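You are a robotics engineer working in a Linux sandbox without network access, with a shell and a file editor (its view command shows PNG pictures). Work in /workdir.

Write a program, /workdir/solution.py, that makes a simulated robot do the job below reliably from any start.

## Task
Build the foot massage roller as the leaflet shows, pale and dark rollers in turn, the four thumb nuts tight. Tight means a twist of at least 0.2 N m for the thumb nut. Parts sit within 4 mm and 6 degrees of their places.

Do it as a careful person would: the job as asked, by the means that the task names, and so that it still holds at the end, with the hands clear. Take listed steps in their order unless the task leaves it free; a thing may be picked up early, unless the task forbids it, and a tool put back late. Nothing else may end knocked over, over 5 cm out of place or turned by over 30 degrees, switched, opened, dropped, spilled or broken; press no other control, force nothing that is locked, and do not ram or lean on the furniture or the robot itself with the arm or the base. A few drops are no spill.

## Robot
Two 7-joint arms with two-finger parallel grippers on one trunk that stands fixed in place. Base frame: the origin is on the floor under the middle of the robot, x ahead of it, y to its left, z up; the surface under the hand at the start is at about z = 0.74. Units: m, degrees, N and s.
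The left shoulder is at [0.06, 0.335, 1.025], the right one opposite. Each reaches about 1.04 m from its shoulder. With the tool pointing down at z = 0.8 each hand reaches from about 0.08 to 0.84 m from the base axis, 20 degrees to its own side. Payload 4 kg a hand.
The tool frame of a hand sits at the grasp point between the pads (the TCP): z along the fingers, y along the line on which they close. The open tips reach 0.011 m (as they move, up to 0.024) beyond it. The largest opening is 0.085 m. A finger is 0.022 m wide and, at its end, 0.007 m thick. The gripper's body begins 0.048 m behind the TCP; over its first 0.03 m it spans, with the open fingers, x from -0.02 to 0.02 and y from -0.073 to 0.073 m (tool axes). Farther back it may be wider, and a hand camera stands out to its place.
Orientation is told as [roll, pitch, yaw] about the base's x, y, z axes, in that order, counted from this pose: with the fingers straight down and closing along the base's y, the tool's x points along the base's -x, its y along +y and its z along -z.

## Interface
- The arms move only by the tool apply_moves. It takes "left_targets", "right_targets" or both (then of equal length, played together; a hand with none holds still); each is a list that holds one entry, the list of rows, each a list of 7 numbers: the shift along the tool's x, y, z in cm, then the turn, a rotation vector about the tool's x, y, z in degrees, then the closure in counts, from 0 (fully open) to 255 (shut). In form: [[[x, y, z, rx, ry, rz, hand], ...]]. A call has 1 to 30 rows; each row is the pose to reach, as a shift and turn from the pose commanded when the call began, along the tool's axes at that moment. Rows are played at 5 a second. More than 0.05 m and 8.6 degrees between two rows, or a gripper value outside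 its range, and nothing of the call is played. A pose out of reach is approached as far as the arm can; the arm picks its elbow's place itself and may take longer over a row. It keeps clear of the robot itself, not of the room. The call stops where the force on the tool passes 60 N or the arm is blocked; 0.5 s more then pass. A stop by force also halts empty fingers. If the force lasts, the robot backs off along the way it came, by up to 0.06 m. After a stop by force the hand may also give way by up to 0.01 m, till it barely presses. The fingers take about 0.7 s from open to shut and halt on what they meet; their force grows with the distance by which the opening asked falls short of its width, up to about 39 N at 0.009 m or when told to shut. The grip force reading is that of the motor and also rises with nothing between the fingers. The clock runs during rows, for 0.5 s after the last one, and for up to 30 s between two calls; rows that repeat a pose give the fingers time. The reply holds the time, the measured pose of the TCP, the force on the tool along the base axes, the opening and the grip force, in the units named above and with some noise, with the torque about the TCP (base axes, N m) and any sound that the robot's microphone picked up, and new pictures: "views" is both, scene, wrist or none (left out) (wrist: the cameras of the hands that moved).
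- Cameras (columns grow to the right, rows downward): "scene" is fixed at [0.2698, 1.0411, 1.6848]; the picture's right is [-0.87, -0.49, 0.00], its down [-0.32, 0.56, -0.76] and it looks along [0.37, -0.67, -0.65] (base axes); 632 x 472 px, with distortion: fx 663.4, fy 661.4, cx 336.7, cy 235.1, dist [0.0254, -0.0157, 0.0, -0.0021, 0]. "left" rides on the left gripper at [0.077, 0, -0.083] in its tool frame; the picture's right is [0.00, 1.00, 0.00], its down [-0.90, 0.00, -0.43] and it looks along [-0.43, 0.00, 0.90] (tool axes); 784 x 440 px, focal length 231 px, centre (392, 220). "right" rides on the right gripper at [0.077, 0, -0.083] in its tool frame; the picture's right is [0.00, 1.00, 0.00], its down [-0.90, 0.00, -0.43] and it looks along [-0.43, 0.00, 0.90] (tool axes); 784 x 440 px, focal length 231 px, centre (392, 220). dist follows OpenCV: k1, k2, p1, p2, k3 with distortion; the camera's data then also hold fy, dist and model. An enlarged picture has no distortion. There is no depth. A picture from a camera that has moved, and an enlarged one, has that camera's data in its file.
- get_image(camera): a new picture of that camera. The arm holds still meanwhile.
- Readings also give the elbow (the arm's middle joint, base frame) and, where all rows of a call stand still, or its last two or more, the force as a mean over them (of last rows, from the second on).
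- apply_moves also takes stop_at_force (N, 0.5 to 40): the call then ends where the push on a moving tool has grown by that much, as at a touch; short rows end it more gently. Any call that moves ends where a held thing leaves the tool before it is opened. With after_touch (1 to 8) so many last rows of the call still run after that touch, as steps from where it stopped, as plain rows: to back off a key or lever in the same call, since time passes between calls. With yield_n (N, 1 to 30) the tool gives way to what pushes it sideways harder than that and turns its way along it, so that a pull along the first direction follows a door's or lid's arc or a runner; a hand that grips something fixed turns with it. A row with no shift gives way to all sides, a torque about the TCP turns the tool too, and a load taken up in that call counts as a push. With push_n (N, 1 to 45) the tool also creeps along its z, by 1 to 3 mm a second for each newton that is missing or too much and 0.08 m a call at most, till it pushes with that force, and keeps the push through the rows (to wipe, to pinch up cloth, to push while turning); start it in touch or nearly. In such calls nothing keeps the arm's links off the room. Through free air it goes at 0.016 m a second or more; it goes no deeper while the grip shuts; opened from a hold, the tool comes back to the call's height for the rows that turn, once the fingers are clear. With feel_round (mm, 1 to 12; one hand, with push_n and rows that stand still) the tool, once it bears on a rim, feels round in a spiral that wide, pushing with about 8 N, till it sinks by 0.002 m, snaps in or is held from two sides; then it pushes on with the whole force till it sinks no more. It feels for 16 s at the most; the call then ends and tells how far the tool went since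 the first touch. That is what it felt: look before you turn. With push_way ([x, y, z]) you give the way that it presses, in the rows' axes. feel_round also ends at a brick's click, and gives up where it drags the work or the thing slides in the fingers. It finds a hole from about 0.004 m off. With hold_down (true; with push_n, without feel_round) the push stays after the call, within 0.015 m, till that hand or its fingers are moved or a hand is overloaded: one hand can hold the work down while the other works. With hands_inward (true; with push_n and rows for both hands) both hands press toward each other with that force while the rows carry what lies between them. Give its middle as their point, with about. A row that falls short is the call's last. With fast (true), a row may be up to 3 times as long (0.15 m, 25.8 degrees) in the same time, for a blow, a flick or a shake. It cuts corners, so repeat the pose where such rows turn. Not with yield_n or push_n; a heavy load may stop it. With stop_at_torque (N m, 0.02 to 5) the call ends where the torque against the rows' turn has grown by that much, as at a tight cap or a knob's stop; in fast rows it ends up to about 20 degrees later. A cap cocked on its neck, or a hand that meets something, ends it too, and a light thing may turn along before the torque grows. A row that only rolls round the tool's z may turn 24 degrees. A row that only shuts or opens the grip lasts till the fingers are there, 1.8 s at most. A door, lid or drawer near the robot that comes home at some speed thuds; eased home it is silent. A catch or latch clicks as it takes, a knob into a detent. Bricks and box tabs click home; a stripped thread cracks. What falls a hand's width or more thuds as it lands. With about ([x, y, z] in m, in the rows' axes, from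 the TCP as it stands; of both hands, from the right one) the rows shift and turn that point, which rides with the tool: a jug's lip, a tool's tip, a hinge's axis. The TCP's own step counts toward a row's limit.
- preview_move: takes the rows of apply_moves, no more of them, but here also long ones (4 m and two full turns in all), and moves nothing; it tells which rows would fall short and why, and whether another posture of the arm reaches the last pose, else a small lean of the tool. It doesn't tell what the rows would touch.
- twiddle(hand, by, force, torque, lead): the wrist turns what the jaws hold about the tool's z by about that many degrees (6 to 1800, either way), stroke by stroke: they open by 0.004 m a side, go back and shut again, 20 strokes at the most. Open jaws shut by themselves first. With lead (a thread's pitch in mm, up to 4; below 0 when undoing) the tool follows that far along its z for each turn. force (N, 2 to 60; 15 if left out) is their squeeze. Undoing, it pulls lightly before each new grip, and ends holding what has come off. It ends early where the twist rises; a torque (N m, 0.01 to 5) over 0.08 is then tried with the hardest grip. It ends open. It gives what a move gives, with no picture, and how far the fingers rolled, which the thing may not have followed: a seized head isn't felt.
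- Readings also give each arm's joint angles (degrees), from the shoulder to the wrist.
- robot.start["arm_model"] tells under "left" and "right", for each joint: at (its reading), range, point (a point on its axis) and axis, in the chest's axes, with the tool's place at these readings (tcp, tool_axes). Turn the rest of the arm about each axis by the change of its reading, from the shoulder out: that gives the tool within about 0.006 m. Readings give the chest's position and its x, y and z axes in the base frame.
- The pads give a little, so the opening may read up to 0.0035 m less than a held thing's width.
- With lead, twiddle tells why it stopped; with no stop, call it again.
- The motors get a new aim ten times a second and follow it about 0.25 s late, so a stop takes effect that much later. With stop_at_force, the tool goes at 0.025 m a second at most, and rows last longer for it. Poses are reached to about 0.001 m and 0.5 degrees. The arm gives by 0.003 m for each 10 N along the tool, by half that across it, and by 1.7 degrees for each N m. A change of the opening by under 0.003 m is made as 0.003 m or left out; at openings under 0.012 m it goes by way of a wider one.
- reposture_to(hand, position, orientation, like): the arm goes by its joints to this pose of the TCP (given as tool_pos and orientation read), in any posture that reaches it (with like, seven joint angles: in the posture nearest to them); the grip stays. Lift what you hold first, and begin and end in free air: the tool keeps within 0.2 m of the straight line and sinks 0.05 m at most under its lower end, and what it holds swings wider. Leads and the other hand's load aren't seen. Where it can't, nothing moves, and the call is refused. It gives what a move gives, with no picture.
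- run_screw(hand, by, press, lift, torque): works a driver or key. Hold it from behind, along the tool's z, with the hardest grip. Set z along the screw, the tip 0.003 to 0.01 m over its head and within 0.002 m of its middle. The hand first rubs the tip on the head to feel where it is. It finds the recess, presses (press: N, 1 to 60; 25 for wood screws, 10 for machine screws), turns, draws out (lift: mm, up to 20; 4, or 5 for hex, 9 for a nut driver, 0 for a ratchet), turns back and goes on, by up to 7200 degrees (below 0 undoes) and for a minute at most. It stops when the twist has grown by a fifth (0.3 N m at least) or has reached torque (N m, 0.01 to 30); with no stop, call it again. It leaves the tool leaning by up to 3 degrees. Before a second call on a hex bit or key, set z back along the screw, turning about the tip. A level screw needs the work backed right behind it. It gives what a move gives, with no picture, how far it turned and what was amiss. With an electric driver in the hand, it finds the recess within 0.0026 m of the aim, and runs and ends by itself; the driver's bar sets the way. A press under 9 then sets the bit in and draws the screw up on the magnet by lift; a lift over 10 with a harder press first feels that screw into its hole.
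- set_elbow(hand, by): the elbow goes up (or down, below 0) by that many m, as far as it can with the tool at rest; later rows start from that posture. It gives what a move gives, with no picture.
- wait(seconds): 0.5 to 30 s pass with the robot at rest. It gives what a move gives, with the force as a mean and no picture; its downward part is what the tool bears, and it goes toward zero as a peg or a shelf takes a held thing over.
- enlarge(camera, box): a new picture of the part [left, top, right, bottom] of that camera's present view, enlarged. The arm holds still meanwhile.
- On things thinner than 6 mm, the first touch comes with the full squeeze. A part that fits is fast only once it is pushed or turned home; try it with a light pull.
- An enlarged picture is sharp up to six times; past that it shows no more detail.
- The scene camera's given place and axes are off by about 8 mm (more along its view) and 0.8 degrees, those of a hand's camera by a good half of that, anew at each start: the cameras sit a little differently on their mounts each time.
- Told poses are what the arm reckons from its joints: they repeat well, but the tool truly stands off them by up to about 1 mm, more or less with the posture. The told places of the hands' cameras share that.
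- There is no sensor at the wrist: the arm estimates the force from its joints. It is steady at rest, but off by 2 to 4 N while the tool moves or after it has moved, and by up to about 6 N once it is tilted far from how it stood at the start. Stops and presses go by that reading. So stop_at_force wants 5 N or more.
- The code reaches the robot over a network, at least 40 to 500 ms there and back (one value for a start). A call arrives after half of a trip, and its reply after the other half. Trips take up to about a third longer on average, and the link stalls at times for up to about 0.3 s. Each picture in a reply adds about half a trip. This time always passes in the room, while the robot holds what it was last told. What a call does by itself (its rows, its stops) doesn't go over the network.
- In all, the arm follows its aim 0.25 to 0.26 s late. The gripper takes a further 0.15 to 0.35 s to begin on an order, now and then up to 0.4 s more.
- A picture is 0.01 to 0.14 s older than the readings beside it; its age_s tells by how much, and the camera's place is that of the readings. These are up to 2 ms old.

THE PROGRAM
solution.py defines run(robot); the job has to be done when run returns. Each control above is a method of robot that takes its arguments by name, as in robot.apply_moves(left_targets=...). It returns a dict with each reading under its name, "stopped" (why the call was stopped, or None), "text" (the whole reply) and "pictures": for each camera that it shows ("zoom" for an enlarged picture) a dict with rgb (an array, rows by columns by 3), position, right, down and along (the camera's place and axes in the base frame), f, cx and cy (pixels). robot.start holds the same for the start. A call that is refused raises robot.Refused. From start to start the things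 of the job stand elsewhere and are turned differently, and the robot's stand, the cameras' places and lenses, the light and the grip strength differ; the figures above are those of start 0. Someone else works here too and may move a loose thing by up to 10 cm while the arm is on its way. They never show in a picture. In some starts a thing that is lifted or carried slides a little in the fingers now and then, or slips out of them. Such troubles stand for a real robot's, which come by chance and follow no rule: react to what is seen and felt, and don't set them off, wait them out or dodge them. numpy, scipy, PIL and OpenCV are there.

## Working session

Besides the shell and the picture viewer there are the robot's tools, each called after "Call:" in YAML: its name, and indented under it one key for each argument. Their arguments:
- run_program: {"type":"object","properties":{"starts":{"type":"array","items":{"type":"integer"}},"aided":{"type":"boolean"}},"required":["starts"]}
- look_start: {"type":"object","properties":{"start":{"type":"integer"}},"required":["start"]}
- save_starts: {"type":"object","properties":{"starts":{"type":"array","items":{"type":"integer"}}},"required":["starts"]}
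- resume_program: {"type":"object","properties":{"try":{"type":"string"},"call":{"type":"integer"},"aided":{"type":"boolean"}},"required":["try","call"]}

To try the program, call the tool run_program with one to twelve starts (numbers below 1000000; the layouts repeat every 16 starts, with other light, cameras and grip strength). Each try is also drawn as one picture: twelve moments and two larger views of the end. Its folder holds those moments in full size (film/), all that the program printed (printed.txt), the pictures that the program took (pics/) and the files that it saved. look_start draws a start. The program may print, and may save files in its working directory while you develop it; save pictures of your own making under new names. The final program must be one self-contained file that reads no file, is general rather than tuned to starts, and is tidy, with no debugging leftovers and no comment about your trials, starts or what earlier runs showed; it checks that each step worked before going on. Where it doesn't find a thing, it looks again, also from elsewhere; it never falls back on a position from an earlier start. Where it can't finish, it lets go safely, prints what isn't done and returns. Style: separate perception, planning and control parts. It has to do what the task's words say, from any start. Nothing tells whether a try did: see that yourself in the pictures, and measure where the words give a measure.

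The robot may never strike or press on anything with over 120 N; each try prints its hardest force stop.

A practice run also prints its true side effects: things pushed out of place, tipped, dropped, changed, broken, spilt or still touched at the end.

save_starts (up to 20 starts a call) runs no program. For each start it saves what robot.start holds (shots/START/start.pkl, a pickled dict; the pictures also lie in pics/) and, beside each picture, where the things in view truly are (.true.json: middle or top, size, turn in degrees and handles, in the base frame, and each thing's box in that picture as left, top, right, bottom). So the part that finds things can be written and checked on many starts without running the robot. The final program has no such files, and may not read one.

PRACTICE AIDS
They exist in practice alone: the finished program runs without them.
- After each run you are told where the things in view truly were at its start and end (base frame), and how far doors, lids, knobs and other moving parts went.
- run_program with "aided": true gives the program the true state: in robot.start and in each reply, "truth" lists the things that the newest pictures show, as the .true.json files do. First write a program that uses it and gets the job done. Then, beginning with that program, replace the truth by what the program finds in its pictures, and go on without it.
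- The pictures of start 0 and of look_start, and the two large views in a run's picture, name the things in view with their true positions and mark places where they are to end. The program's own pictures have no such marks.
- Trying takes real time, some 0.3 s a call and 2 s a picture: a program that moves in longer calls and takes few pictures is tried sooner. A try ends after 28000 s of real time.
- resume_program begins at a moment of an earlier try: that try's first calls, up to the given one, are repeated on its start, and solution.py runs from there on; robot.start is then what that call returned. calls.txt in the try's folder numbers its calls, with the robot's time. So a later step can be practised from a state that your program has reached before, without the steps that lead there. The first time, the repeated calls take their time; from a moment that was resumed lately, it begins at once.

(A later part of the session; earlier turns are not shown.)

```bash
cd /workdir && cut -c1-260 runs/026_start178/log.txt
```

```text
#0 t0 recover the bar part slipped out
#5 t278   find_base base ok [649.5  50.3 750. ] tilt 0.0 sup 0.97 moved [ 0.3 -0.3 -0. ] px 0.2 err[-0.5  0.3  0. ] dyaw 0.4 truetilt 0
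#5 t278   discover bar ok [687.9 276.7 751.6] tilt 0.2 sup 0.91 moved [-0.  0. -0.] px 0.0 err[-1.1 -0.3  0.6] dyaw -0.3 truetilt 90
#5 t278   discover bar ok [688.  276.9 751. ] tilt 0.0 sup 0.92 moved [-0.   0.2  0. ] px 0.1 err[-1.  -0.1  0. ] dyaw -0.3 truetilt 90
#5 t278 fill near bar
#8 t288   inspect base ok [649.8  50.5 750. ] tilt 0.0 sup 1.00 moved [-0.1  0.3  0. ] px 0.3 err[-0.2  0.5  0. ] dyaw 0.4 truetilt 0
#8 t288 pick bar[688.  276.9 751. ] -21 Grasp(side=1, grip=Grip(pitch=0.0, rise=0.015, offset=0.0), yaw=np.float64(158.6896084140679), pitch=0.0, shift=0.0, spare=0.014)
#9 t291   pick bar ok [688.1 276.5 751. ] tilt 0.0 sup 1.00 moved [ 0.2 -0.3  0. ] px 0.8 err[-0.9 -0.5  0. ] dyaw -0.4 truetilt 90
#10 t292   pick bar ok [688.1 276.6 751. ] tilt 0.0 sup 0.94 moved [0.  0.1 0. ] px 0.3 err[-0.9 -0.4  0. ] dyaw -0.3 truetilt 90
#11 t295     apply_m {'stop_at_force': 12} z 0.7787 F [2.3, -3.3, -0.1] gap 0.0444 
#11 t295   pick bar ok [688.2 276.5 751. ] tilt 0.0 sup 0.82 moved [ 0.2 -0.  -0. ] px 0.9 err[-0.8 -0.5  0. ] dyaw -0.4 truetilt 90
#14 t298    settle [-0.3  0.4 -0.6] -0.15
#15 t299   pick bar ok [688.1 276.1 751. ] tilt 0.0 sup 0.77 moved [ 0.  -0.4 -0. ] px 1.9 err[0.1 0.1 0. ] dyaw -0.4 truetilt 90
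#15 t299 tip_bar left
#16 t301     apply_m {} z 0.8431 F [1.0, -3.2, -3.0] gap 0.0 stopped in row 4 (left hand): the held thing left the tool; 
#16 t301 recover the bar part slipped out
#22 t310   review rail ok [781.6 382.4 746. ] tilt 0.0 sup 0.96 moved [-0.  -0.1  0. ] px 0.1 err[-1.4  0.4  0. ] dyaw 0.3 truetilt 0
#22 t310   discover bar ok [680.4 248.2 751.8] tilt 0.1 sup 0.81 moved [0. 0. 0.] px 0.0 err[-0.6  0.2  0.8] dyaw -0.1 truetilt 90
#22 t310   discover bar ok [680.4 248.1 751. ] tilt 0.0 sup 0.81 moved [ 0.  -0.1  0. ] px 0.1 err[-0.6  0.1  0. ] dyaw -0.1 truetilt 90
#22 t310 fill near bar
#25 t319   inspect base ok [649.9  50.5 750. ] tilt 0.0 sup 1.00 moved [-0.1  0.1  0. ] px 0.1 err[-0.1  0.5  0. ] dyaw 0.3 truetilt 0
#25 t319 pick bar[680.4 248.1 751. ] -27 Grasp(side=1, grip=Grip(pitch=0.0, rise=0.015, offset=0.0), yaw=np.float64(152.91347511068182), pitch=0.0, shift=0.0, spare=0.014)
#26 t322   pick bar ok [680.5 248.7 751. ] tilt 0.0 sup 1.00 moved [-0.2  0.6  0. ] px 0.7 err[-0.5  0.7  0. ] dyaw -0.2 truetilt 90
#27 t324   pick bar ok [680.5 248.4 751. ] tilt 0.0 sup 0.93 moved [ 0.1 -0.3  0. ] px 0.7 err[-0.5  0.4  0. ] dyaw -0.2 truetilt 90
#28 t326     apply_m {'stop_at_force': 12} z 0.779 F [0.2, -4.1, 0.3] gap 0.0439 
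#28 t326   pick bar ok [680.7 248.  751. ] tilt 0.0 sup 0.82 moved [ 0.4 -0.2  0. ] px 2.0 err[-0.3  0.   0. ] dyaw -0.1 truetilt 90
#31 t329    settle [-0.  -0.   0.2] -0.15
#32 t330   pick bar ok [680.1 248.  751. ] tilt 0.0 sup 0.78 moved [-0.5 -0.4  0. ] px 3.0 err[-0.9 -0.   0. ] dyaw -0.2 truetilt 90
#32 t330 tip_bar left
#33 t332       play [679.9 248.2 868.5] [152.7  -0.1   0. ] [5.0, 52.0, -5.8, 58.1, 4.9, 70.2, 17.1] 0.03 [-0.5, -3.0, -2.1] [([0.711, 0.05, 0.773], 0), ([0.68, 0.248, 0.84], 90)]
#34 t335       play [656.5  50.2 870.3] [90.5  0.1  0. ] [18.9, 58.2, -18.1, 46.4, 15.7, 76.9, 57.3] 0.03 [-0.3, -0.2, -2.2] [([0.711, 0.05, 0.773], 0), ([0.657, 0.05, 0.842], 90)]
#35 t338       play [615.8  48.5 808.8] [ 90.1  -0.3 -54.8] [82.5, 71.3, 63.8, 114.1, 26.8, -20.9, -4.9] 0.03 [-2.0, 1.8, -3.6] [([0.711, 0.05, 0.773], 0), ([0.639, 0.049, 0.792], 35)]
#36 t340     apply_m {'stop_at_force': 9} z 0.7928 F [-3.0, 0.7, 0.8] gap 0.03 
#36 t340       play [616.6  50.5 792.8] [ 90.2  -0.4 -55.2] [82.6, 74.6, 63.8, 114.1, 24.2, -22.5, -5.3] 0.03 [-3.0, 0.7, 0.8] [([0.711, 0.05, 0.773], 0), ([0.64, 0.051, 0.777], 35)]
#37 t342       play [616.8  50.2 791.8] [ 90.2  -0.4 -55.3] [82.6, 74.7, 63.8, 114.1, 24.0, -22.6, -5.3] 0.0343 [-2.6, 0.7, -1.3] [([0.711, 0.05, 0.773], 0), ([0.637, 0.051, 0.776], 27)]
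#38 t344       play [586.3  50.2 795. ] [ 90.3  -0.2 -54.8] [86.4, 73.7, 64.0, 118.2, 22.9, -22.9, -5.0] 0.0343 [-2.7, -0.2, -1.0] [([0.711, 0.05, 0.773], 0), ([0.629, 0.051, 0.773], 0)]
#38 t344 pick bar[628.9  50.4 773. ] -90 Grasp(side=1, grip=Grip(pitch=25.0, rise=0.006, offset=0.0), yaw=np.float64(90.34456193493703), pitch=25.0, shift=0.0, spare=0.014)
#39 t348   pick bar ok [628.3  51.1 773. ] tilt 0.0 sup 0.99 moved [-0.7 -0.6  0. ] px 0.9 err[-0.7  0.1  0. ] dyaw -0.4 truetilt 0
#40 t349   pick bar ok [628.2  51.1 773. ] tilt 0.0 sup 0.85 moved [-0.  -0.1  0. ] px 0.2 err[-0.8  0.1  0. ] dyaw -0.4 truetilt 0
#41 t352     apply_m {'stop_at_force': 12} z 0.7899 F [-0.4, -1.9, 1.8] gap 0.0376 
#41 t352   pick bar ok [628.  51. 773.] tilt 0.0 sup 0.92 moved [ 0.1 -0.2 -0. ] px 0.2 err[-1.  0.  0.] dyaw -0.4 truetilt 0
#44 t354    settle [-0.2  0.3 -0. ] 0.32
#45 t356   pick bar ok [627.6  51.2 773. ] tilt 0.0 sup 0.95 moved [-0.2 -0.5 -0. ] px 0.8 err[-0.4  0.2  0. ] dyaw -0.3 truetilt 0
#47 t359   check_load bar ok [590.2  50.5 844.5] tilt 0.2 sup 0.93 moved [ 0.3  0.3 -0.2] px 0.7 err[0.2 0.5 0.5] dyaw 0.1 truetilt 0
#48 t360   check_load bar ok [591.4  49.9 830.1] tilt 0.2 sup 0.91 moved [ 0.1  0.3 -0.1] px 0.8 err[ 0.4 -0.1  0.1] dyaw 0.4 truetilt 0
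#51 t363    settle [ 0.4 -0.1 -0.3] -0.01
#52 t367     apply_m {'stop_at_force': 9} z 0.7907 F [-2.5, -2.0, 3.9] gap 0.0221 
#57 t375   inspect base ok [649.6  50.4 750. ] tilt 0.0 sup 0.99 moved [ 0.1 -0.3  0. ] px 0.2 err[-0.4  0.4  0. ] dyaw 0.4 truetilt 0
#57 t375   seated bar ok [589.3  49.2 772.9] tilt 0.2 sup 0.77 moved [ 0.9 -0.3 -0.1] px 0.4 err[-0.7  0.2 -0.1] dyaw 0.5 truetilt 0
```

```bash
cd /workdir && ls && cat build.sh && wc -l src/*.py && cat src/a_kit.py
```

```text
build.sh
devlib.py
exp.py
mont.py
pics
replay.py
runs
shots
solution.py
src
src_bak_ctx4
src_bak_ctx5
start0
tmp
#!/bin/bash
cd /workdir; cat src/a_kit.py src/b_see.py src/c_plan.py src/d_control.py src/e_job.py > solution.py
[ "$1" = dev ] && cat src/z_dev.py >> solution.py
python3 -c "import ast;ast.parse(open('solution.py').read())"; python3 -m pyflakes solution.py 2>/dev/null; wc -l solution.py
  141 src/a_kit.py
  468 src/b_see.py
  418 src/c_plan.py
  175 src/d_control.py
  435 src/e_job.py
   68 src/z_dev.py
 1705 total
"""Builds the foot massage roller with two arms and their hand cameras.

Lengths are in metres, angles in degrees, places in the robot's base frame.
"""
from contextlib import suppress
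from dataclasses import dataclass, replace
from functools import cache
from itertools import product

import cv2
import numpy as np
from scipy.spatial.transform import Rotation

# --------------------------------------------------------------------------------------
# The kit and the gripper
# --------------------------------------------------------------------------------------

X, Y, UP = np.eye(3)
TABLE = 0.74
FEET = 0.002
STUD_X, STUD_Y, STUD_TIP = 0.128, 0.060, 0.810
NOTCHES = (-0.10, -0.05, 0.0, 0.05, 0.10)
KIT = {"bar": 2, "rail": 2, "pale": 3, "dark": 2, "nut": 4}
HALF = {
    "base": np.array([0.145, 0.075, 0.008]),
    "bar": np.array([0.145, 0.011, 0.015]),
    "rail": np.array([0.145, 0.011, 0.006]),
    "pale": np.array([0.047, 0.014, 0.014]),
    "dark": np.array([0.047, 0.014, 0.014]),
    "nut": np.array([0.013, 0.013, 0.007]),
    "stud": np.array([0.003, 0.003, 0.026]),
    "cradle": np.array([0.040, 0.025, 0.006]),
}
BEAMS, ROLLERS = ("bar", "rail"), ("pale", "dark")
CRADLE_LIFT = 0.008
UPRIGHT, ON_SIDE, ON_HEAD = range(3)


def unit(vectors):
    return vectors / np.linalg.norm(vectors, axis=-1, keepdims=True)


def dot(a, b):
    return (a * b).sum(-1)


def spin(yaw):
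    return Rotation.from_euler("z", yaw, degrees=True).as_matrix()


def wrap(angle, period=360.0):
    return (angle + period / 2) % period - period / 2


@dataclass(eq=False)
class Part:
    """A piece of the kit; its length lies along the first of its axes.

    A nut or a bar also has a posture: upright, on its side, or on its head.
    On its side, a nut's top faces along the first axis and a bar's along the second.
    """

    kind: str
    centre: np.ndarray
    axes: np.ndarray
    posture: int = UPRIGHT

    @property
    def half(self):
        if self.posture != ON_SIDE:
            return HALF[self.kind]
        return HALF[self.kind][[2, 1, 0] if self.kind == "nut" else [0, 2, 1]]

    @property
    def round(self):
        return self.kind == "nut" and self.posture != ON_SIDE

    @property
    def yaw(self):
        return np.degrees(np.arctan2(self.axes[1, 0], self.axes[0, 0]))

    @property
    def tilt(self):
        return np.degrees(np.arccos(np.clip(self.axes[2, 2], -1, 1)))

    def to_world(self, points):
        return np.asarray(points) @ self.axes.T + self.centre

    def to_local(self, points):
        return (points - self.centre) @ self.axes

    @property
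    def top(self):
        return self.centre[2] + np.abs(self.axes[2]) @ self.half

    @property
    def foot(self):
        return 2 * self.centre[2] - self.top

    def rim(self):
        """Points round the part's footprint."""
        corners = np.array([[1, 1, 0], [-1, 1, 0], [-1, -1, 0], [1, -1, 0]]) * self.half
        return self.to_world(np.linspace(corners, np.roll(corners, 1, 0), int(self.half[0] / 0.01) + 2).reshape(-1, 3))

    def distance(self, points):
        """How far points lie from the part's footprint as seen from above; below 0 inside it."""
        flat = np.abs((points - self.centre) @ spin(self.yaw))[..., :2]
        if self.round:
            return np.linalg.norm(flat, axis=-1) - self.half[0]
        beyond = flat - self.half[:2]
        return np.linalg.norm(np.maximum(beyond, 0), axis=-1) + np.minimum(beyond.max(-1), 0)

    def spacing(self, other):
        return min(self.distance(other.rim()).min(), other.distance(self.rim()).min())

    def overlaps(self, other):
        """Whether two parts would take up the same room."""
        spine = self.to_world(np.outer(np.linspace(-0.8, 0.8, 25), self.half[0] * X))
        return other.distance(spine).min() < 0.003 and min(self.top, other.top) - max(self.foot, other.foot) > 0.007


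def lying(kind, x, y, yaw, lift=0.0, posture=UPRIGHT):
    """A part that lies level on the table, or that much above it."""
    part = Part(kind, np.array([x, y, TABLE + lift + (FEET if kind == "base" else 0.0)]), spin(yaw), posture)
    return replace(part, centre=part.centre + part.half[2] * UP)


def fingertip(gap):
    """How far the fingers reach beyond the TCP at an opening."""
    return np.interp(gap, [0.03, 0.06, 0.085], [0.024, 0.020, 0.011])


def gripper_blocks(gap):
    """The gripper as convex blocks: each is two faces (half x, least y, most y, z) in tool axes."""
    inner, tip = gap / 2, fingertip(gap)
    pad = (0.011, inner, inner + 0.007, tip), (0.011, inner, inner + 0.014, tip - 0.0375)
    knuckle = (0.014, inner, inner + 0.014, tip - 0.0375), (0.020, inner - 0.002, inner + 0.033, tip - 0.046)
    link = knuckle[1], (0.020, 0.008, 0.068, -0.070)
    palm = (0.020, 0.0, 0.040, -0.054), (0.0375, 0.0, 0.073, -0.085)
    return [np.array([[sx * half, sy * y, z] for half, *ys, z in faces for sx in (-1, 1) for y in ys])
            for faces in (pad, knuckle, link, palm) for sy in (-1, 1)]
```

```bash
cd /workdir && cat src/b_see.py
```

```text
# --------------------------------------------------------------------------------------
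# Perception
# --------------------------------------------------------------------------------------

SIDE, END, RIM, HOLE, NOTCH = range(5)
LYING = np.array([0.01, 0.01, 1e-5, 1e-5, 1e-5, 0.1])
ANYHOW = np.array([0.01, 0.01, 0.01, 1e-5, 0.1, 0.1])
TUMBLED = np.array([0.01, 0.01, 1e-5, 1e-5, 1e-5, 0.3])
RESTING = np.array([0.001, 0.001, 1e-5, 1e-5, 1e-5, 0.005])
SEATED = np.array([0.003, 0.003, 0.003, 1e-5, 0.03, 0.03])
LEAST_SUPPORT = {"base": 0.42, "bar": 0.55, "rail": 0.55, "pale": 0.35, "dark": 0.45, "nut": 0.4}
POSTURE_HANDICAP = {UPRIGHT: 0.0, ON_SIDE: -0.1, ON_HEAD: 0.18}
MOUNT_DOUBT = np.array([0.004, 0.004, 0.008, 0.008, 0.008, 0.008])


class Camera:
    """What is learnt about a hand camera: its error of mounting, and the table's colour in it."""

    def __init__(self):
        self.error = np.zeros(6)
        self.margin = 0.007
        self.table = None


class View:
    """A picture of a hand camera, with the places of camera and gripper when it was taken."""

    def __init__(self, camera, picture, eye, gripper):
        self.camera, self.told_eye, self.gripper = camera, eye, gripper
        self.told_axes = Rotation.from_matrix(
            np.column_stack([picture[name] for name in ("right", "down", "along")])).as_matrix()
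        self.rgb = cv2.GaussianBlur(picture["rgb"].astype(np.float32), (0, 0), 0.7) + 4
        self.focal, self.middle = picture["f"], np.array([picture["cx"], picture["cy"]]) - 0.5
        self.correct()

    def correct(self):
        """Takes over the camera's error of mounting, and marks what the gripper hides."""
        error = self.camera.error
        self.eye = self.told_eye + self.told_axes @ error[:3]
        self.axes = self.told_axes @ Rotation.from_rotvec(error[3:]).as_matrix()
        self.unhidden = np.ones(self.rgb.shape[:2], np.float32)
        around = self.camera.margin * np.array(list(product((-1, 1), (-1, 1), [0]))) @ self.axes.T
        for block in self.gripper:
            corners = self.project((block[:, None] + around).reshape(-1, 3))
            cv2.fillConvexPoly(self.unhidden, cv2.convexHull(corners.astype(np.int32)), 0)

    def depth(self, points):
        return np.maximum((points - self.eye) @ self.axes[:, 2], 1e-3)

    def project(self, points):
        flat = (points - self.eye) @ self.axes[:, :2]
        return flat / self.depth(points)[..., None] * self.focal + self.middle

    def colours(self, pixels):
        return cv2.remap(self.rgb, np.clip(pixels, -9, 999).astype(np.float32), None,
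                         cv2.INTER_LINEAR, borderMode=cv2.BORDER_REPLICATE)

    def shows(self, pixels):
        return cv2.remap(self.unhidden, np.clip(pixels, -9, 999).astype(np.float32), None,
                         cv2.INTER_NEAREST) > 0

    def tones(self, colours):
        """How much redder, yellower and lighter than the table the colours are."""
        red, green, blue = np.moveaxis(np.log(colours / self.camera.table), -1, 0)
        return red - green, green - blue, green


def floor_plan(middle, half, cell, z):
    """A level grid of points."""
    xs, ys = (np.arange(m - h, m + h, cell) for m, h in zip(middle, half))
    return np.stack(np.broadcast_arrays(xs[:, None], ys[None], z), -1)


def table_colour(views):
    """The table's colour: the least red of the common colours in front of the robot."""
    grid = floor_plan((0.72, 0.0), (0.15, 0.5), 0.005, TABLE)
    colours = np.vstack([view.colours(view.project(grid))[view.shows(view.project(grid))] for view in views])
    redness = np.log(colours[:, 0] / colours[:, 1])
    return np.median(colours[redness < np.percentile(redness, 10) + 0.1], 0)


def ramp(values, zero, one):
    return np.clip((values - zero) / (one - zero), 0, 1)


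def likeness(kind, red, yellow, light):
    """How well tones suit a kind of thing, from 0 to 1."""
    if kind == "table":
        return ramp(red, 0.24, 0.16) * ramp(yellow, 0.32, 0.22) * ramp(light, -1.9, -1.7)
    if kind == "assembly":
        return 1 - likeness("table", red, yellow, light)
    if kind == "rail":
        return ramp(red, 0.47, 0.56) * ramp(yellow, 0.6, 0.45)
    if kind == "dark":
        return ramp(red, 0.20, 0.30) * ramp(light, -0.3, -0.5) * ramp(yellow + 0.1 * light, 0.13, 0.03)
    if kind == "nut":
        return np.maximum(ramp(yellow, 0.35, 0.5), ramp(light, 0.55, 0.7))
    return ramp(red, 0.18, 0.27) * ramp(red, 0.60, 0.50) * ramp(yellow, 0.55, 0.4) * ramp(yellow, -0.05, 0.03)


def edge(points, tangent, face, other_face, radius, sort):
    """Rows that tell a rounded edge: the core's points, their tangent and the two faces that meet there."""
    columns = np.broadcast_arrays(points, tangent, face, other_face)
    return np.hstack([*columns, np.tile([radius, sort], (len(columns[0]), 1))])


def line(middle, way, half):
    return middle + np.outer(np.linspace(-half, half, max(int(half / 0.002), 4) + 2)[1:-1], way)


def ring(axis, count=24):
    """Radial and tangent directions round an axis."""
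    angles = np.arange(count)[:, None] * 2 * np.pi / count
    radial = np.cos(angles) * np.roll(axis, 1) + np.sin(angles) * np.roll(axis, 2)
    return radial, np.cross(axis, radial)


def box_edges(half, radius):
    core = half - radius
    return [edge(line(core * (s * np.roll(way, 1) + t * np.roll(way, 2)), way, core @ way),
                 way, s * np.roll(way, 1), t * np.roll(way, 2), radius, SIDE if way[0] else END)
            for way, s, t in product(np.eye(3), (-1, 1), (-1, 1))]


def hole_edge(middle, radius):
    radial, tangent = ring(UP, 16)
    return edge(middle + radius * radial, tangent, UP, -radial, 0.0, HOLE)


def bar_edges(posture):
    """The edges of a bar, whose notches open upwards, sideways or downwards."""
    half = lying("bar", 0, 0, 0, posture=posture).half
    opening, top = (UP, Y, -UP)[posture], half[2] * UP
    box = np.vstack(box_edges(half - [0.0003, 0.0, 0.0], 0.0005))
    edges = [box[(np.abs(box[:, :1] - NOTCHES).min(1) > 0.009) | (box[:, :3] @ opening < 0)]]
    if posture == ON_HEAD:
        return edges
    middle, length, width = (top, 0.010, 0.0058) if posture == UPRIGHT else (top + 0.009 * Y, 0.004, 0.0042)
    edges += [edge(line(middle + (notch + s * width) * X, Y, length), Y, UP, -s * X, 0.0, NOTCH)
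              for notch, s in product(NOTCHES, (-1, 1))]
    if posture == ON_SIDE:
        edges += [edge(line(top + notch * X + 0.005 * Y, X, width), X, UP, Y, 0.0, NOTCH) for notch in NOTCHES]
    return edges


def nut_edges(posture):
    """The edges of a nut, which is a knurled disc on a narrower collar."""
    if posture == ON_SIDE:
        radial, tangent = ring(X, 32)
        edges = [edge(x * X + radius * radial, tangent, np.sign(x) * X, radial, 0.0, RIM if x == -0.007 else SIDE)
                 for x, radius in ((0.0068, 0.0126), (-0.003, 0.0126), (-0.007, 0.0086))]
        edges += [edge(-0.007 * X + 0.0086 * radial, tangent, radial, -X, 0.0, SIDE)]
        return edges + [edge(line(0.002 * X, X, 0.005), X, UP, s * Y, 0.0127, RIM) for s in (-1, 1)]
    radial, tangent = ring(UP, 32)
    rims = ((0.0065, 0.0126),) if posture == UPRIGHT else ((0.003, 0.0126), (0.007, 0.0086))
    return [edge(z * UP + radius * radial, tangent, UP, radial, 0.0, RIM) for z, radius in rims] + [hole_edge(0.007 * UP, 0.0025)]


@cache
def edge_model(kind, posture):
    """All edges of a kind of part that can show in a picture, in its own axes."""
    half = HALF[kind]
    if kind == "base":
        edges = box_edges(half + [0.0001, 0.0002, 0.0], 0.003)
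    elif kind in ROLLERS:
        radial, tangent = ring(X, 48)
        edges = [edge(s * 0.0438 * X + 0.0105 * radial, tangent, radial, s * X, 0.0035, END) for s in (-1, 1)]
        edges += [edge(line(0, X, 0.043), X, UP, s * Y, 0.013, RIM) for s in (-1, 1)]
    elif kind == "nut":
        edges = nut_edges(posture)
    elif kind == "rail":
        edges = box_edges(half + [0.0001, -0.0001, 0.0], 0.0015)
    else:
        edges = bar_edges(posture)
    if kind in BEAMS and posture != ON_SIDE:
        edges += [hole_edge(half[2] * UP + s * STUD_X * X, 0.0037) for s in (-1, 1)]
    return np.vstack(edges)


def behind(points, eye, part, others):
    """Which points of a part the others hide from the eye, or nearly."""
    hidden = np.zeros(len(points), bool)
    for other in (other for other in others if other is not part):
        start = other.to_local(eye)
        ray = other.to_local(points) - start + 1e-12
        ends = (np.array([-1, 1])[:, None, None] * (other.half + [0.002, 0.002, 0.0]) - start) / ray
        enters, leaves = ends.min(0).max(1), ends.max(0).min(1)
        hidden |= (enters < leaves) & (enters < 0.99) & (leaves > 0)
    return hidden


def outline(part, view, others):
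    """The points of a part's edges that a view should show, their outward normals and their sorts."""
    model = edge_model(part.kind, part.posture)
    points, tangent, face, other_face = np.split(model[:, :12], 4, axis=1)
    radius, sort = model[:, 12:].T
    sight = part.to_local(view.eye) - points
    two_sided = (sort == RIM) | (sort == HOLE)
    normals = unit(np.cross(tangent, sight))
    normals *= np.sign(dot(normals, other_face + face * ~two_sided[:, None]))[:, None]
    shown = np.where(two_sided, dot(face, sight) > 0, (dot(face, sight) > 0) != (dot(other_face, sight) > 0))
    points = part.to_world(points + normals * radius[:, None])
    shown &= view.shows(view.project(points)[None])[0] & (dot(unit(points - view.eye), view.axes[:, 2]) > 0.45)
    shown[shown] = ~behind(points[shown], view.eye, part, others)
    return points[shown], normals[shown] @ part.axes.T, sort[shown]


def in_sight(part, view, others):
    return len(outline(part, view, others)[0]) > 24


def find_edges(view, kind, pixels, across, sorts, span):
    """Searches across an outline for the edge in the picture: its offset in pixels, and a weight for it."""
    steps = np.arange(-np.ceil(span) - 3, np.ceil(span) + 3.1, 0.5)
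    places = pixels[:, None] + across[:, None] * steps[:, None]
    sideways = 1.5 * across[:, None, ::-1] * [1, -1]
    profile = sum(view.colours(places + side * sideways) for side in (-1, 0, 1)) / 3
    inside, outside = profile[:, :-10], profile[:, 10:]
    slope = cv2.GaussianBlur(profile[:, 6:-4] - profile[:, 4:-6], (7, 1), 1.2)
    slope /= np.linalg.norm(profile.mean(1), axis=1)[:, None, None]
    backdrop = unit(outside)
    lighter = dot(slope, backdrop)
    hue = np.linalg.norm(slope - lighter[..., None] * backdrop, axis=2)
    on_table = likeness("table", *view.tones(outside)) > 0.5
    if kind == "base":
        strength = hue * on_table
    else:
        strength = np.where((sorts >= HOLE)[:, None], -0.4 * lighter, np.hypot(hue, 0.25 * lighter))
    strength *= (likeness("table", *view.tones(inside)) < 0.5) | (view.tones(inside)[2] > 0.55)
    strength *= view.shows(places[:, :-10]) & view.shows(places[:, 10:])
    before, here, after = strength[:, :-2], strength[:, 1:-1], strength[:, 2:]
    peaks = here * ((here >= before) & (here >= after) & (before > 0) & (after > 0))
    best = np.argmax(peaks * np.exp(-0.7 * (steps[6:-6] / span) ** 2), 1)
    before, here, after, peak, clear = (a[np.arange(len(best)), best] for a in (before, here, after, peaks, on_table[:, 1:-1]))
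    offset = steps[6:-6][best] + 0.25 * np.clip((after - before) / (2 * here - before - after + 1e-9), -1, 1)
    return offset, ramp(peak, 0.008, 0.025) * np.where(clear | (sorts >= HOLE), 1.0, 0.5)


def edge_terms(part, view, others, search):
    """Along a part's outline: sorts of edge, offsets to the picture, weights, and slopes by part and by camera."""
    points, normals, sorts = outline(part, view, others)
    if len(points) < 4:
        return sorts[:0], np.zeros(0), np.zeros(0), np.zeros((0, 6)), np.zeros((0, 6))
    pixels, scale = view.project(points), view.focal / view.depth(points)
    across = unit(normals @ view.axes[:, :2])
    span = np.clip(search * np.median(scale), 2.0, 24.0)
    offsets, weights = find_edges(view, part.kind, pixels, across, sorts, span)
    weights /= 1 + (offsets / max(span / 3, 0.6)) ** 2
    slopes = np.column_stack([across, -dot(across, pixels - view.middle) / view.focal]) @ view.axes.T * scale[:, None]
    by_part = np.hstack([slopes @ part.axes, np.cross(points - part.centre, slopes) @ part.axes])
    by_camera = -np.hstack([slopes @ view.axes, np.cross(points - view.eye, slopes) @ view.axes])
    return sorts, offsets, weights, by_part, by_camera


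def fit(parts, views, others=(), doubt=LYING, search=0.008, calibrate=False):
    """Shifts and turns parts, within the doubt on each of their axes, until their outlines lie on the views' edges.

    With calibrate, the error of the views' camera is found along with them.
    """
    camera = views[0].camera
    doubts = np.concatenate([MOUNT_DOUBT] + [doubt] * len(parts))
    gone = np.concatenate([camera.error * calibrate, np.zeros(6 * len(parts))])
    for share in (1, 1, 0.6, 0.4, 0.25, 0.15, 0.1, 0.0):
        normal, pull = np.diag(doubts ** -2.0), -gone / doubts ** 2
        for (index, part), view in product(enumerate(parts, 1), views):
            _, offsets, weights, by_part, by_camera = edge_terms(part, view, others, search * share)
            slopes, columns = np.hstack([by_camera * calibrate, by_part]), np.r_[0:6, 6 * index:6 * index + 6]
            normal[np.ix_(columns, columns)] += slopes.T * weights @ slopes
            pull[columns] += slopes.T @ (weights * offsets)
        step = np.linalg.solve(normal, pull)
        gone += step
        for part, change in zip(parts, step[6:].reshape(-1, 6)):
            part.centre = part.to_world(change[:3])
            part.axes = part.axes @ Rotation.from_rotvec(change[3:]).as_matrix()
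        if calibrate:
            camera.error = gone[:6].copy()
            for view in views:
                view.correct()


def support(part, views, others=()):
    """The share of a part's outline that the views bear out; the edges that fix it lengthwise count on their own."""
    terms = [edge_terms(part, view, others, 0.0) for view in views]
    sorts, offsets, weights = (np.concatenate([term[i] for term in terms]) for i in range(3))
    met = (np.abs(offsets) < 1.2) & (weights > 0.1)
    lengthwise = met[sorts == (END if part.kind != "bar" else NOTCH if part.posture == ON_SIDE else HOLE)]
    return min(met.sum() / max(len(met), 12), lengthwise.mean() + 0.2 if len(lengthwise) >= 4 else 1.0)


def top_view(kind, views, grid, cell):
    """How much each cell of a grid looks like a kind of part from all sides, and whether it was seen."""
    least, seen = np.ones(grid.shape[:2], np.float32), np.zeros(grid.shape[:2], bool)
    for view in views:
        pixels = view.project(grid)
        shown = view.shows(pixels) & (unit(view.eye - grid)[..., 2] > 0.6)
        like = cv2.GaussianBlur(likeness(kind, *view.tones(view.colours(pixels))).astype(np.float32), (0, 0), 0.002 / cell)
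        least = np.where(shown, np.minimum(least, like), least)
        seen |= shown
    return least * seen, seen


def ribbing(views, grid, cell):
    """The fine ups and downs of lightness on wood, from the view that looks most steeply on each cell."""
    best, steepest = np.zeros(grid.shape[:2], np.float32), np.zeros(grid.shape[:2])
    for view in views:
        pixels = view.project(grid)
        steep = unit(view.eye - grid)[..., 2] * view.shows(pixels)
        light = view.tones(view.colours(pixels))[2].astype(np.float32)
        ripple = np.clip(light - cv2.GaussianBlur(light, (0, 0), 0.003 / cell), -0.1, 0.1) * 10
        best, steepest = np.where(steep > steepest, ripple, best), np.maximum(steep, steepest)
    return best


def candidates(kind, views, middle, radius, lift=0.0, look=None):
    """Likely places of parts of a kind that lie at some height within a radius, best first."""
    length, width, height = HALF[kind]
    cell = 0.0015 if kind == "pale" else 0.002
    z = lying(kind, 0, 0, 0, lift).centre[2] + height * (0.8 if kind in ROLLERS else 1.0)
    grid = floor_plan(middle, np.add(radius, length + 0.02), cell, z)
    like, seen = top_view(look or kind, views, grid, cell)
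    layers = np.dstack([like, seen] + ([like * ribbing(views, grid, cell)] if kind == "pale" else [])).astype(np.float32)
    size, found = np.array(grid.shape[:2]) * cell / 2, []
    for yaw in [0] if kind == "nut" else range(-90, 90, 3 if length > 0.1 else 6):
        axes = spin(yaw)[:2, :2]
        local = floor_plan((0, 0), np.abs(axes.T) @ size, cell, 0.0)[..., :2]
        places = local @ axes.T + middle[:2]
        turned = cv2.remap(layers, ((places - grid[0, 0, :2]) / cell)[..., ::-1].astype(np.float32), None, cv2.INTER_LINEAR)

        def mean(layer, along, across, shift=(0, 0)):
            box = [2 * int(half / cell) + 1 for half in (across, along)]
            return np.roll(cv2.blur(layer, box), np.rint(np.divide(shift, cell)).astype(int), (0, 1))

        def share(*box):
            sums = mean(turned[..., :2], *box)
            return sums[..., 0] / (sums[..., 1] + 0.1)

        ends = 0.3 * sum(share(0.003, width, (s * (length + 0.006), 0)) for s in (-1, 1))
        if kind == "pale":
            phase = local[..., :1] * 2 * np.pi * 6 / length - [0, np.pi / 2]
            waves = (turned[..., 2:] * np.cos(phase)).astype(np.float32)
            score = 2 * np.linalg.norm(mean(waves, length, width - 0.003), axis=2) * (1 - ends)
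        else:
            sides = [share(length, 0.003, (0, s * (width + 0.006))) for s in (-1, 1)]
            score = share(length - 0.002, width - 0.002) - np.maximum(*sides) - ends
        score *= (np.abs(places - middle[:2]) < radius).all(2)
        peaks = (score == cv2.dilate(score, np.ones((15, 15)))) & (score > 0.2)
        found += [(value, *place, yaw) for value, place in zip(score[peaks], places[peaks])]
    kept = []
    for value, x, y, yaw in sorted(found, reverse=True):
        part = lying(kind, x, y, yaw, lift)
        if not any(part.overlaps(other) for other in kept):
            kept.append(part)
    return kept[:8]


def looks_right(part, views, others=()):
    """Whether a part's top has the colour of its kind, and a pale roller its ribs, in the view that shows it best."""
    length, width, height = part.half
    if part.round:
        local = ring(UP)[0] * 0.007 + height * UP
    else:
        local = np.vstack([line(0.9 * height * UP + s * 0.4 * width * Y, X, length) for s in (-1, 0, 1)])
        local = np.vstack([local + 0.0013 * step * X for step in (-1, 0, 1)])
    points = part.to_world(local)
    sights = [view.shows(view.project(points)[None])[0] & ~behind(points, view.eye, part, others) for view in views]
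    view, shown = max(zip(views, sights), key=lambda pair: pair[1].sum() * unit(pair[0].eye - part.centre)[2])
    if shown.mean() < 0.2:
        return False
    tones = view.tones(view.colours(view.project(points[shown])[None])[0])
    if part.kind == "pale":
        waves = np.exp(2j * np.pi * local[shown, 0] * 6 / length)
        if abs(((tones[2] - tones[2].mean()) * waves).mean()) < 0.025:
            return False
    return likeness(part.kind, *tones).mean() > (0.25 if part.kind == "nut" and not part.round else 0.5)


def track(part, views, others, doubt=LYING, search=0.006):
    """Fits a part to the views if they show it near its place, and tells whether they do."""
    trial, others = replace(part), [other for other in others if other is not part]
    fit([trial], views, others, doubt, search)
    share = support(trial, views, others)
    plain = part.kind == "base" or (share > 0.7 and part.kind not in ROLLERS)
    if share < LEAST_SUPPORT[part.kind] or not (plain or looks_right(trial, views, others)):
        return False
    part.centre, part.axes = trial.centre, trial.axes
    return True


def spill(part, views):
    """The share of a part's edges that would lie over bare table in the views, were the part a little smaller."""
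    points = part.to_world(0.92 * edge_model(part.kind, part.posture)[:, :3])
    tones = [view.tones(view.colours(view.project(points)[None])) for view in views]
    return np.mean([likeness("table", red, yellow, light) * (light < 0.5) for red, yellow, light in tones])


def tell_bar_posture(bar, views, others):
    """Gives a bar the posture that the views bear out best."""
    trials = [lying("bar", *bar.centre[:2], bar.yaw + turn, bar.foot - TABLE, posture)
              for turn, posture in ((0, UPRIGHT), (0, ON_SIDE), (180, ON_SIDE), (0, ON_HEAD))]
    for trial in trials:
        fit([trial], views, others, ANYHOW, 0.010)
    best = max(trials, key=lambda trial: support(trial, views, others) - 0.06 * (trial.posture == ON_HEAD))
    bar.centre, bar.axes, bar.posture = best.centre, best.axes, best.posture


def tell_nut_posture(nut, views, others):
    """Gives a nut the posture that the views bear out best. From close by it mirrors too much to tell a rim."""
    others = [other for other in others if other is not nut]
    afar = np.linalg.norm(views[0].eye - nut.centre) > 0.16
    ways = [(0, UPRIGHT), (0, ON_HEAD)] + [(yaw, ON_SIDE) for yaw in range(0, 360, 30) if afar]
    trials = [lying("nut", *nut.centre[:2], yaw, nut.foot - TABLE, posture) for yaw, posture in ways]
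    for trial in trials:
        fit([trial], views, others, TUMBLED, 0.006)
    best = max(trials, key=lambda trial: support(trial, views, others) - 2 * afar * spill(trial, views)
               + POSTURE_HANDICAP[trial.posture] + 0.06 * (trial.posture == nut.posture))
    if afar or nut.round:
        nut.centre, nut.axes, nut.posture = best.centre, best.axes, best.posture


def picture_shift(part, moved, view):
    """By how many pixels the fore end of a part's top shifts in a view when the part moves."""
    end = part.half * [0.88, 0.0, 1.0]
    return np.linalg.norm(view.project(moved.to_world(end)) - view.project(part.to_world(end)))


def nearest(views, part):
    return sorted(views, key=lambda view: np.linalg.norm(view.eye - part.centre))[:4]


def is_new(part, things, eye):
    """Whether a part is none of the known things, nor the double of one along the line of sight."""
    return not any(part.overlaps(thing) or (thing.kind == part.kind and behind(thing.centre[None], eye, thing, [part])[0])
                   for thing in things)


def discover(kind, views, middle, radius, known):
    """Yields the loose parts of a kind within a radius that are not among the things known so far."""
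    levels = (CRADLE_LIFT, 0.0) if kind in ROLLERS else (0.0,)
    for lift in (levels[0], 0.018, 0.038, 0.058):
        for part in candidates(kind, views, middle, radius, lift):
            close = nearest(views, part)
            if not is_new(part, known(), close[0].eye):
                continue
            if kind == "nut":
                tell_nut_posture(part, close, known())
            elif kind == "bar":
                tell_bar_posture(part, close, known())
            if not (track(part, close, known(), ANYHOW, 0.010) and looks_right(part, close, known())):
                continue
            level = min((lying(kind, *part.centre[:2], part.yaw, lift, part.posture) for lift in levels),
                        key=lambda lain: abs(lain.centre[2] - part.centre[2]))
            if abs(level.foot - part.foot) + abs(level.top - part.top) < 0.010 and track(level, close, known()):
                part = level
            borne = part.foot < TABLE + 0.013 or any(thing.kind != "nut" and thing.spacing(part) < 0 for thing in known())
            if borne and is_new(part, known(), close[0].eye):
                yield part


def bare_table(views, grid):
    """Which cells of a grid some view shows as bare table."""
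    bare = np.zeros(grid.shape[:2], bool)
    for view in views:
        pixels = view.project(grid)
        red, yellow, light = view.tones(view.colours(pixels))
        bare |= view.shows(pixels) & (red < 0.1) & (yellow < 0.25) & (light > -1.2)
    return bare
```

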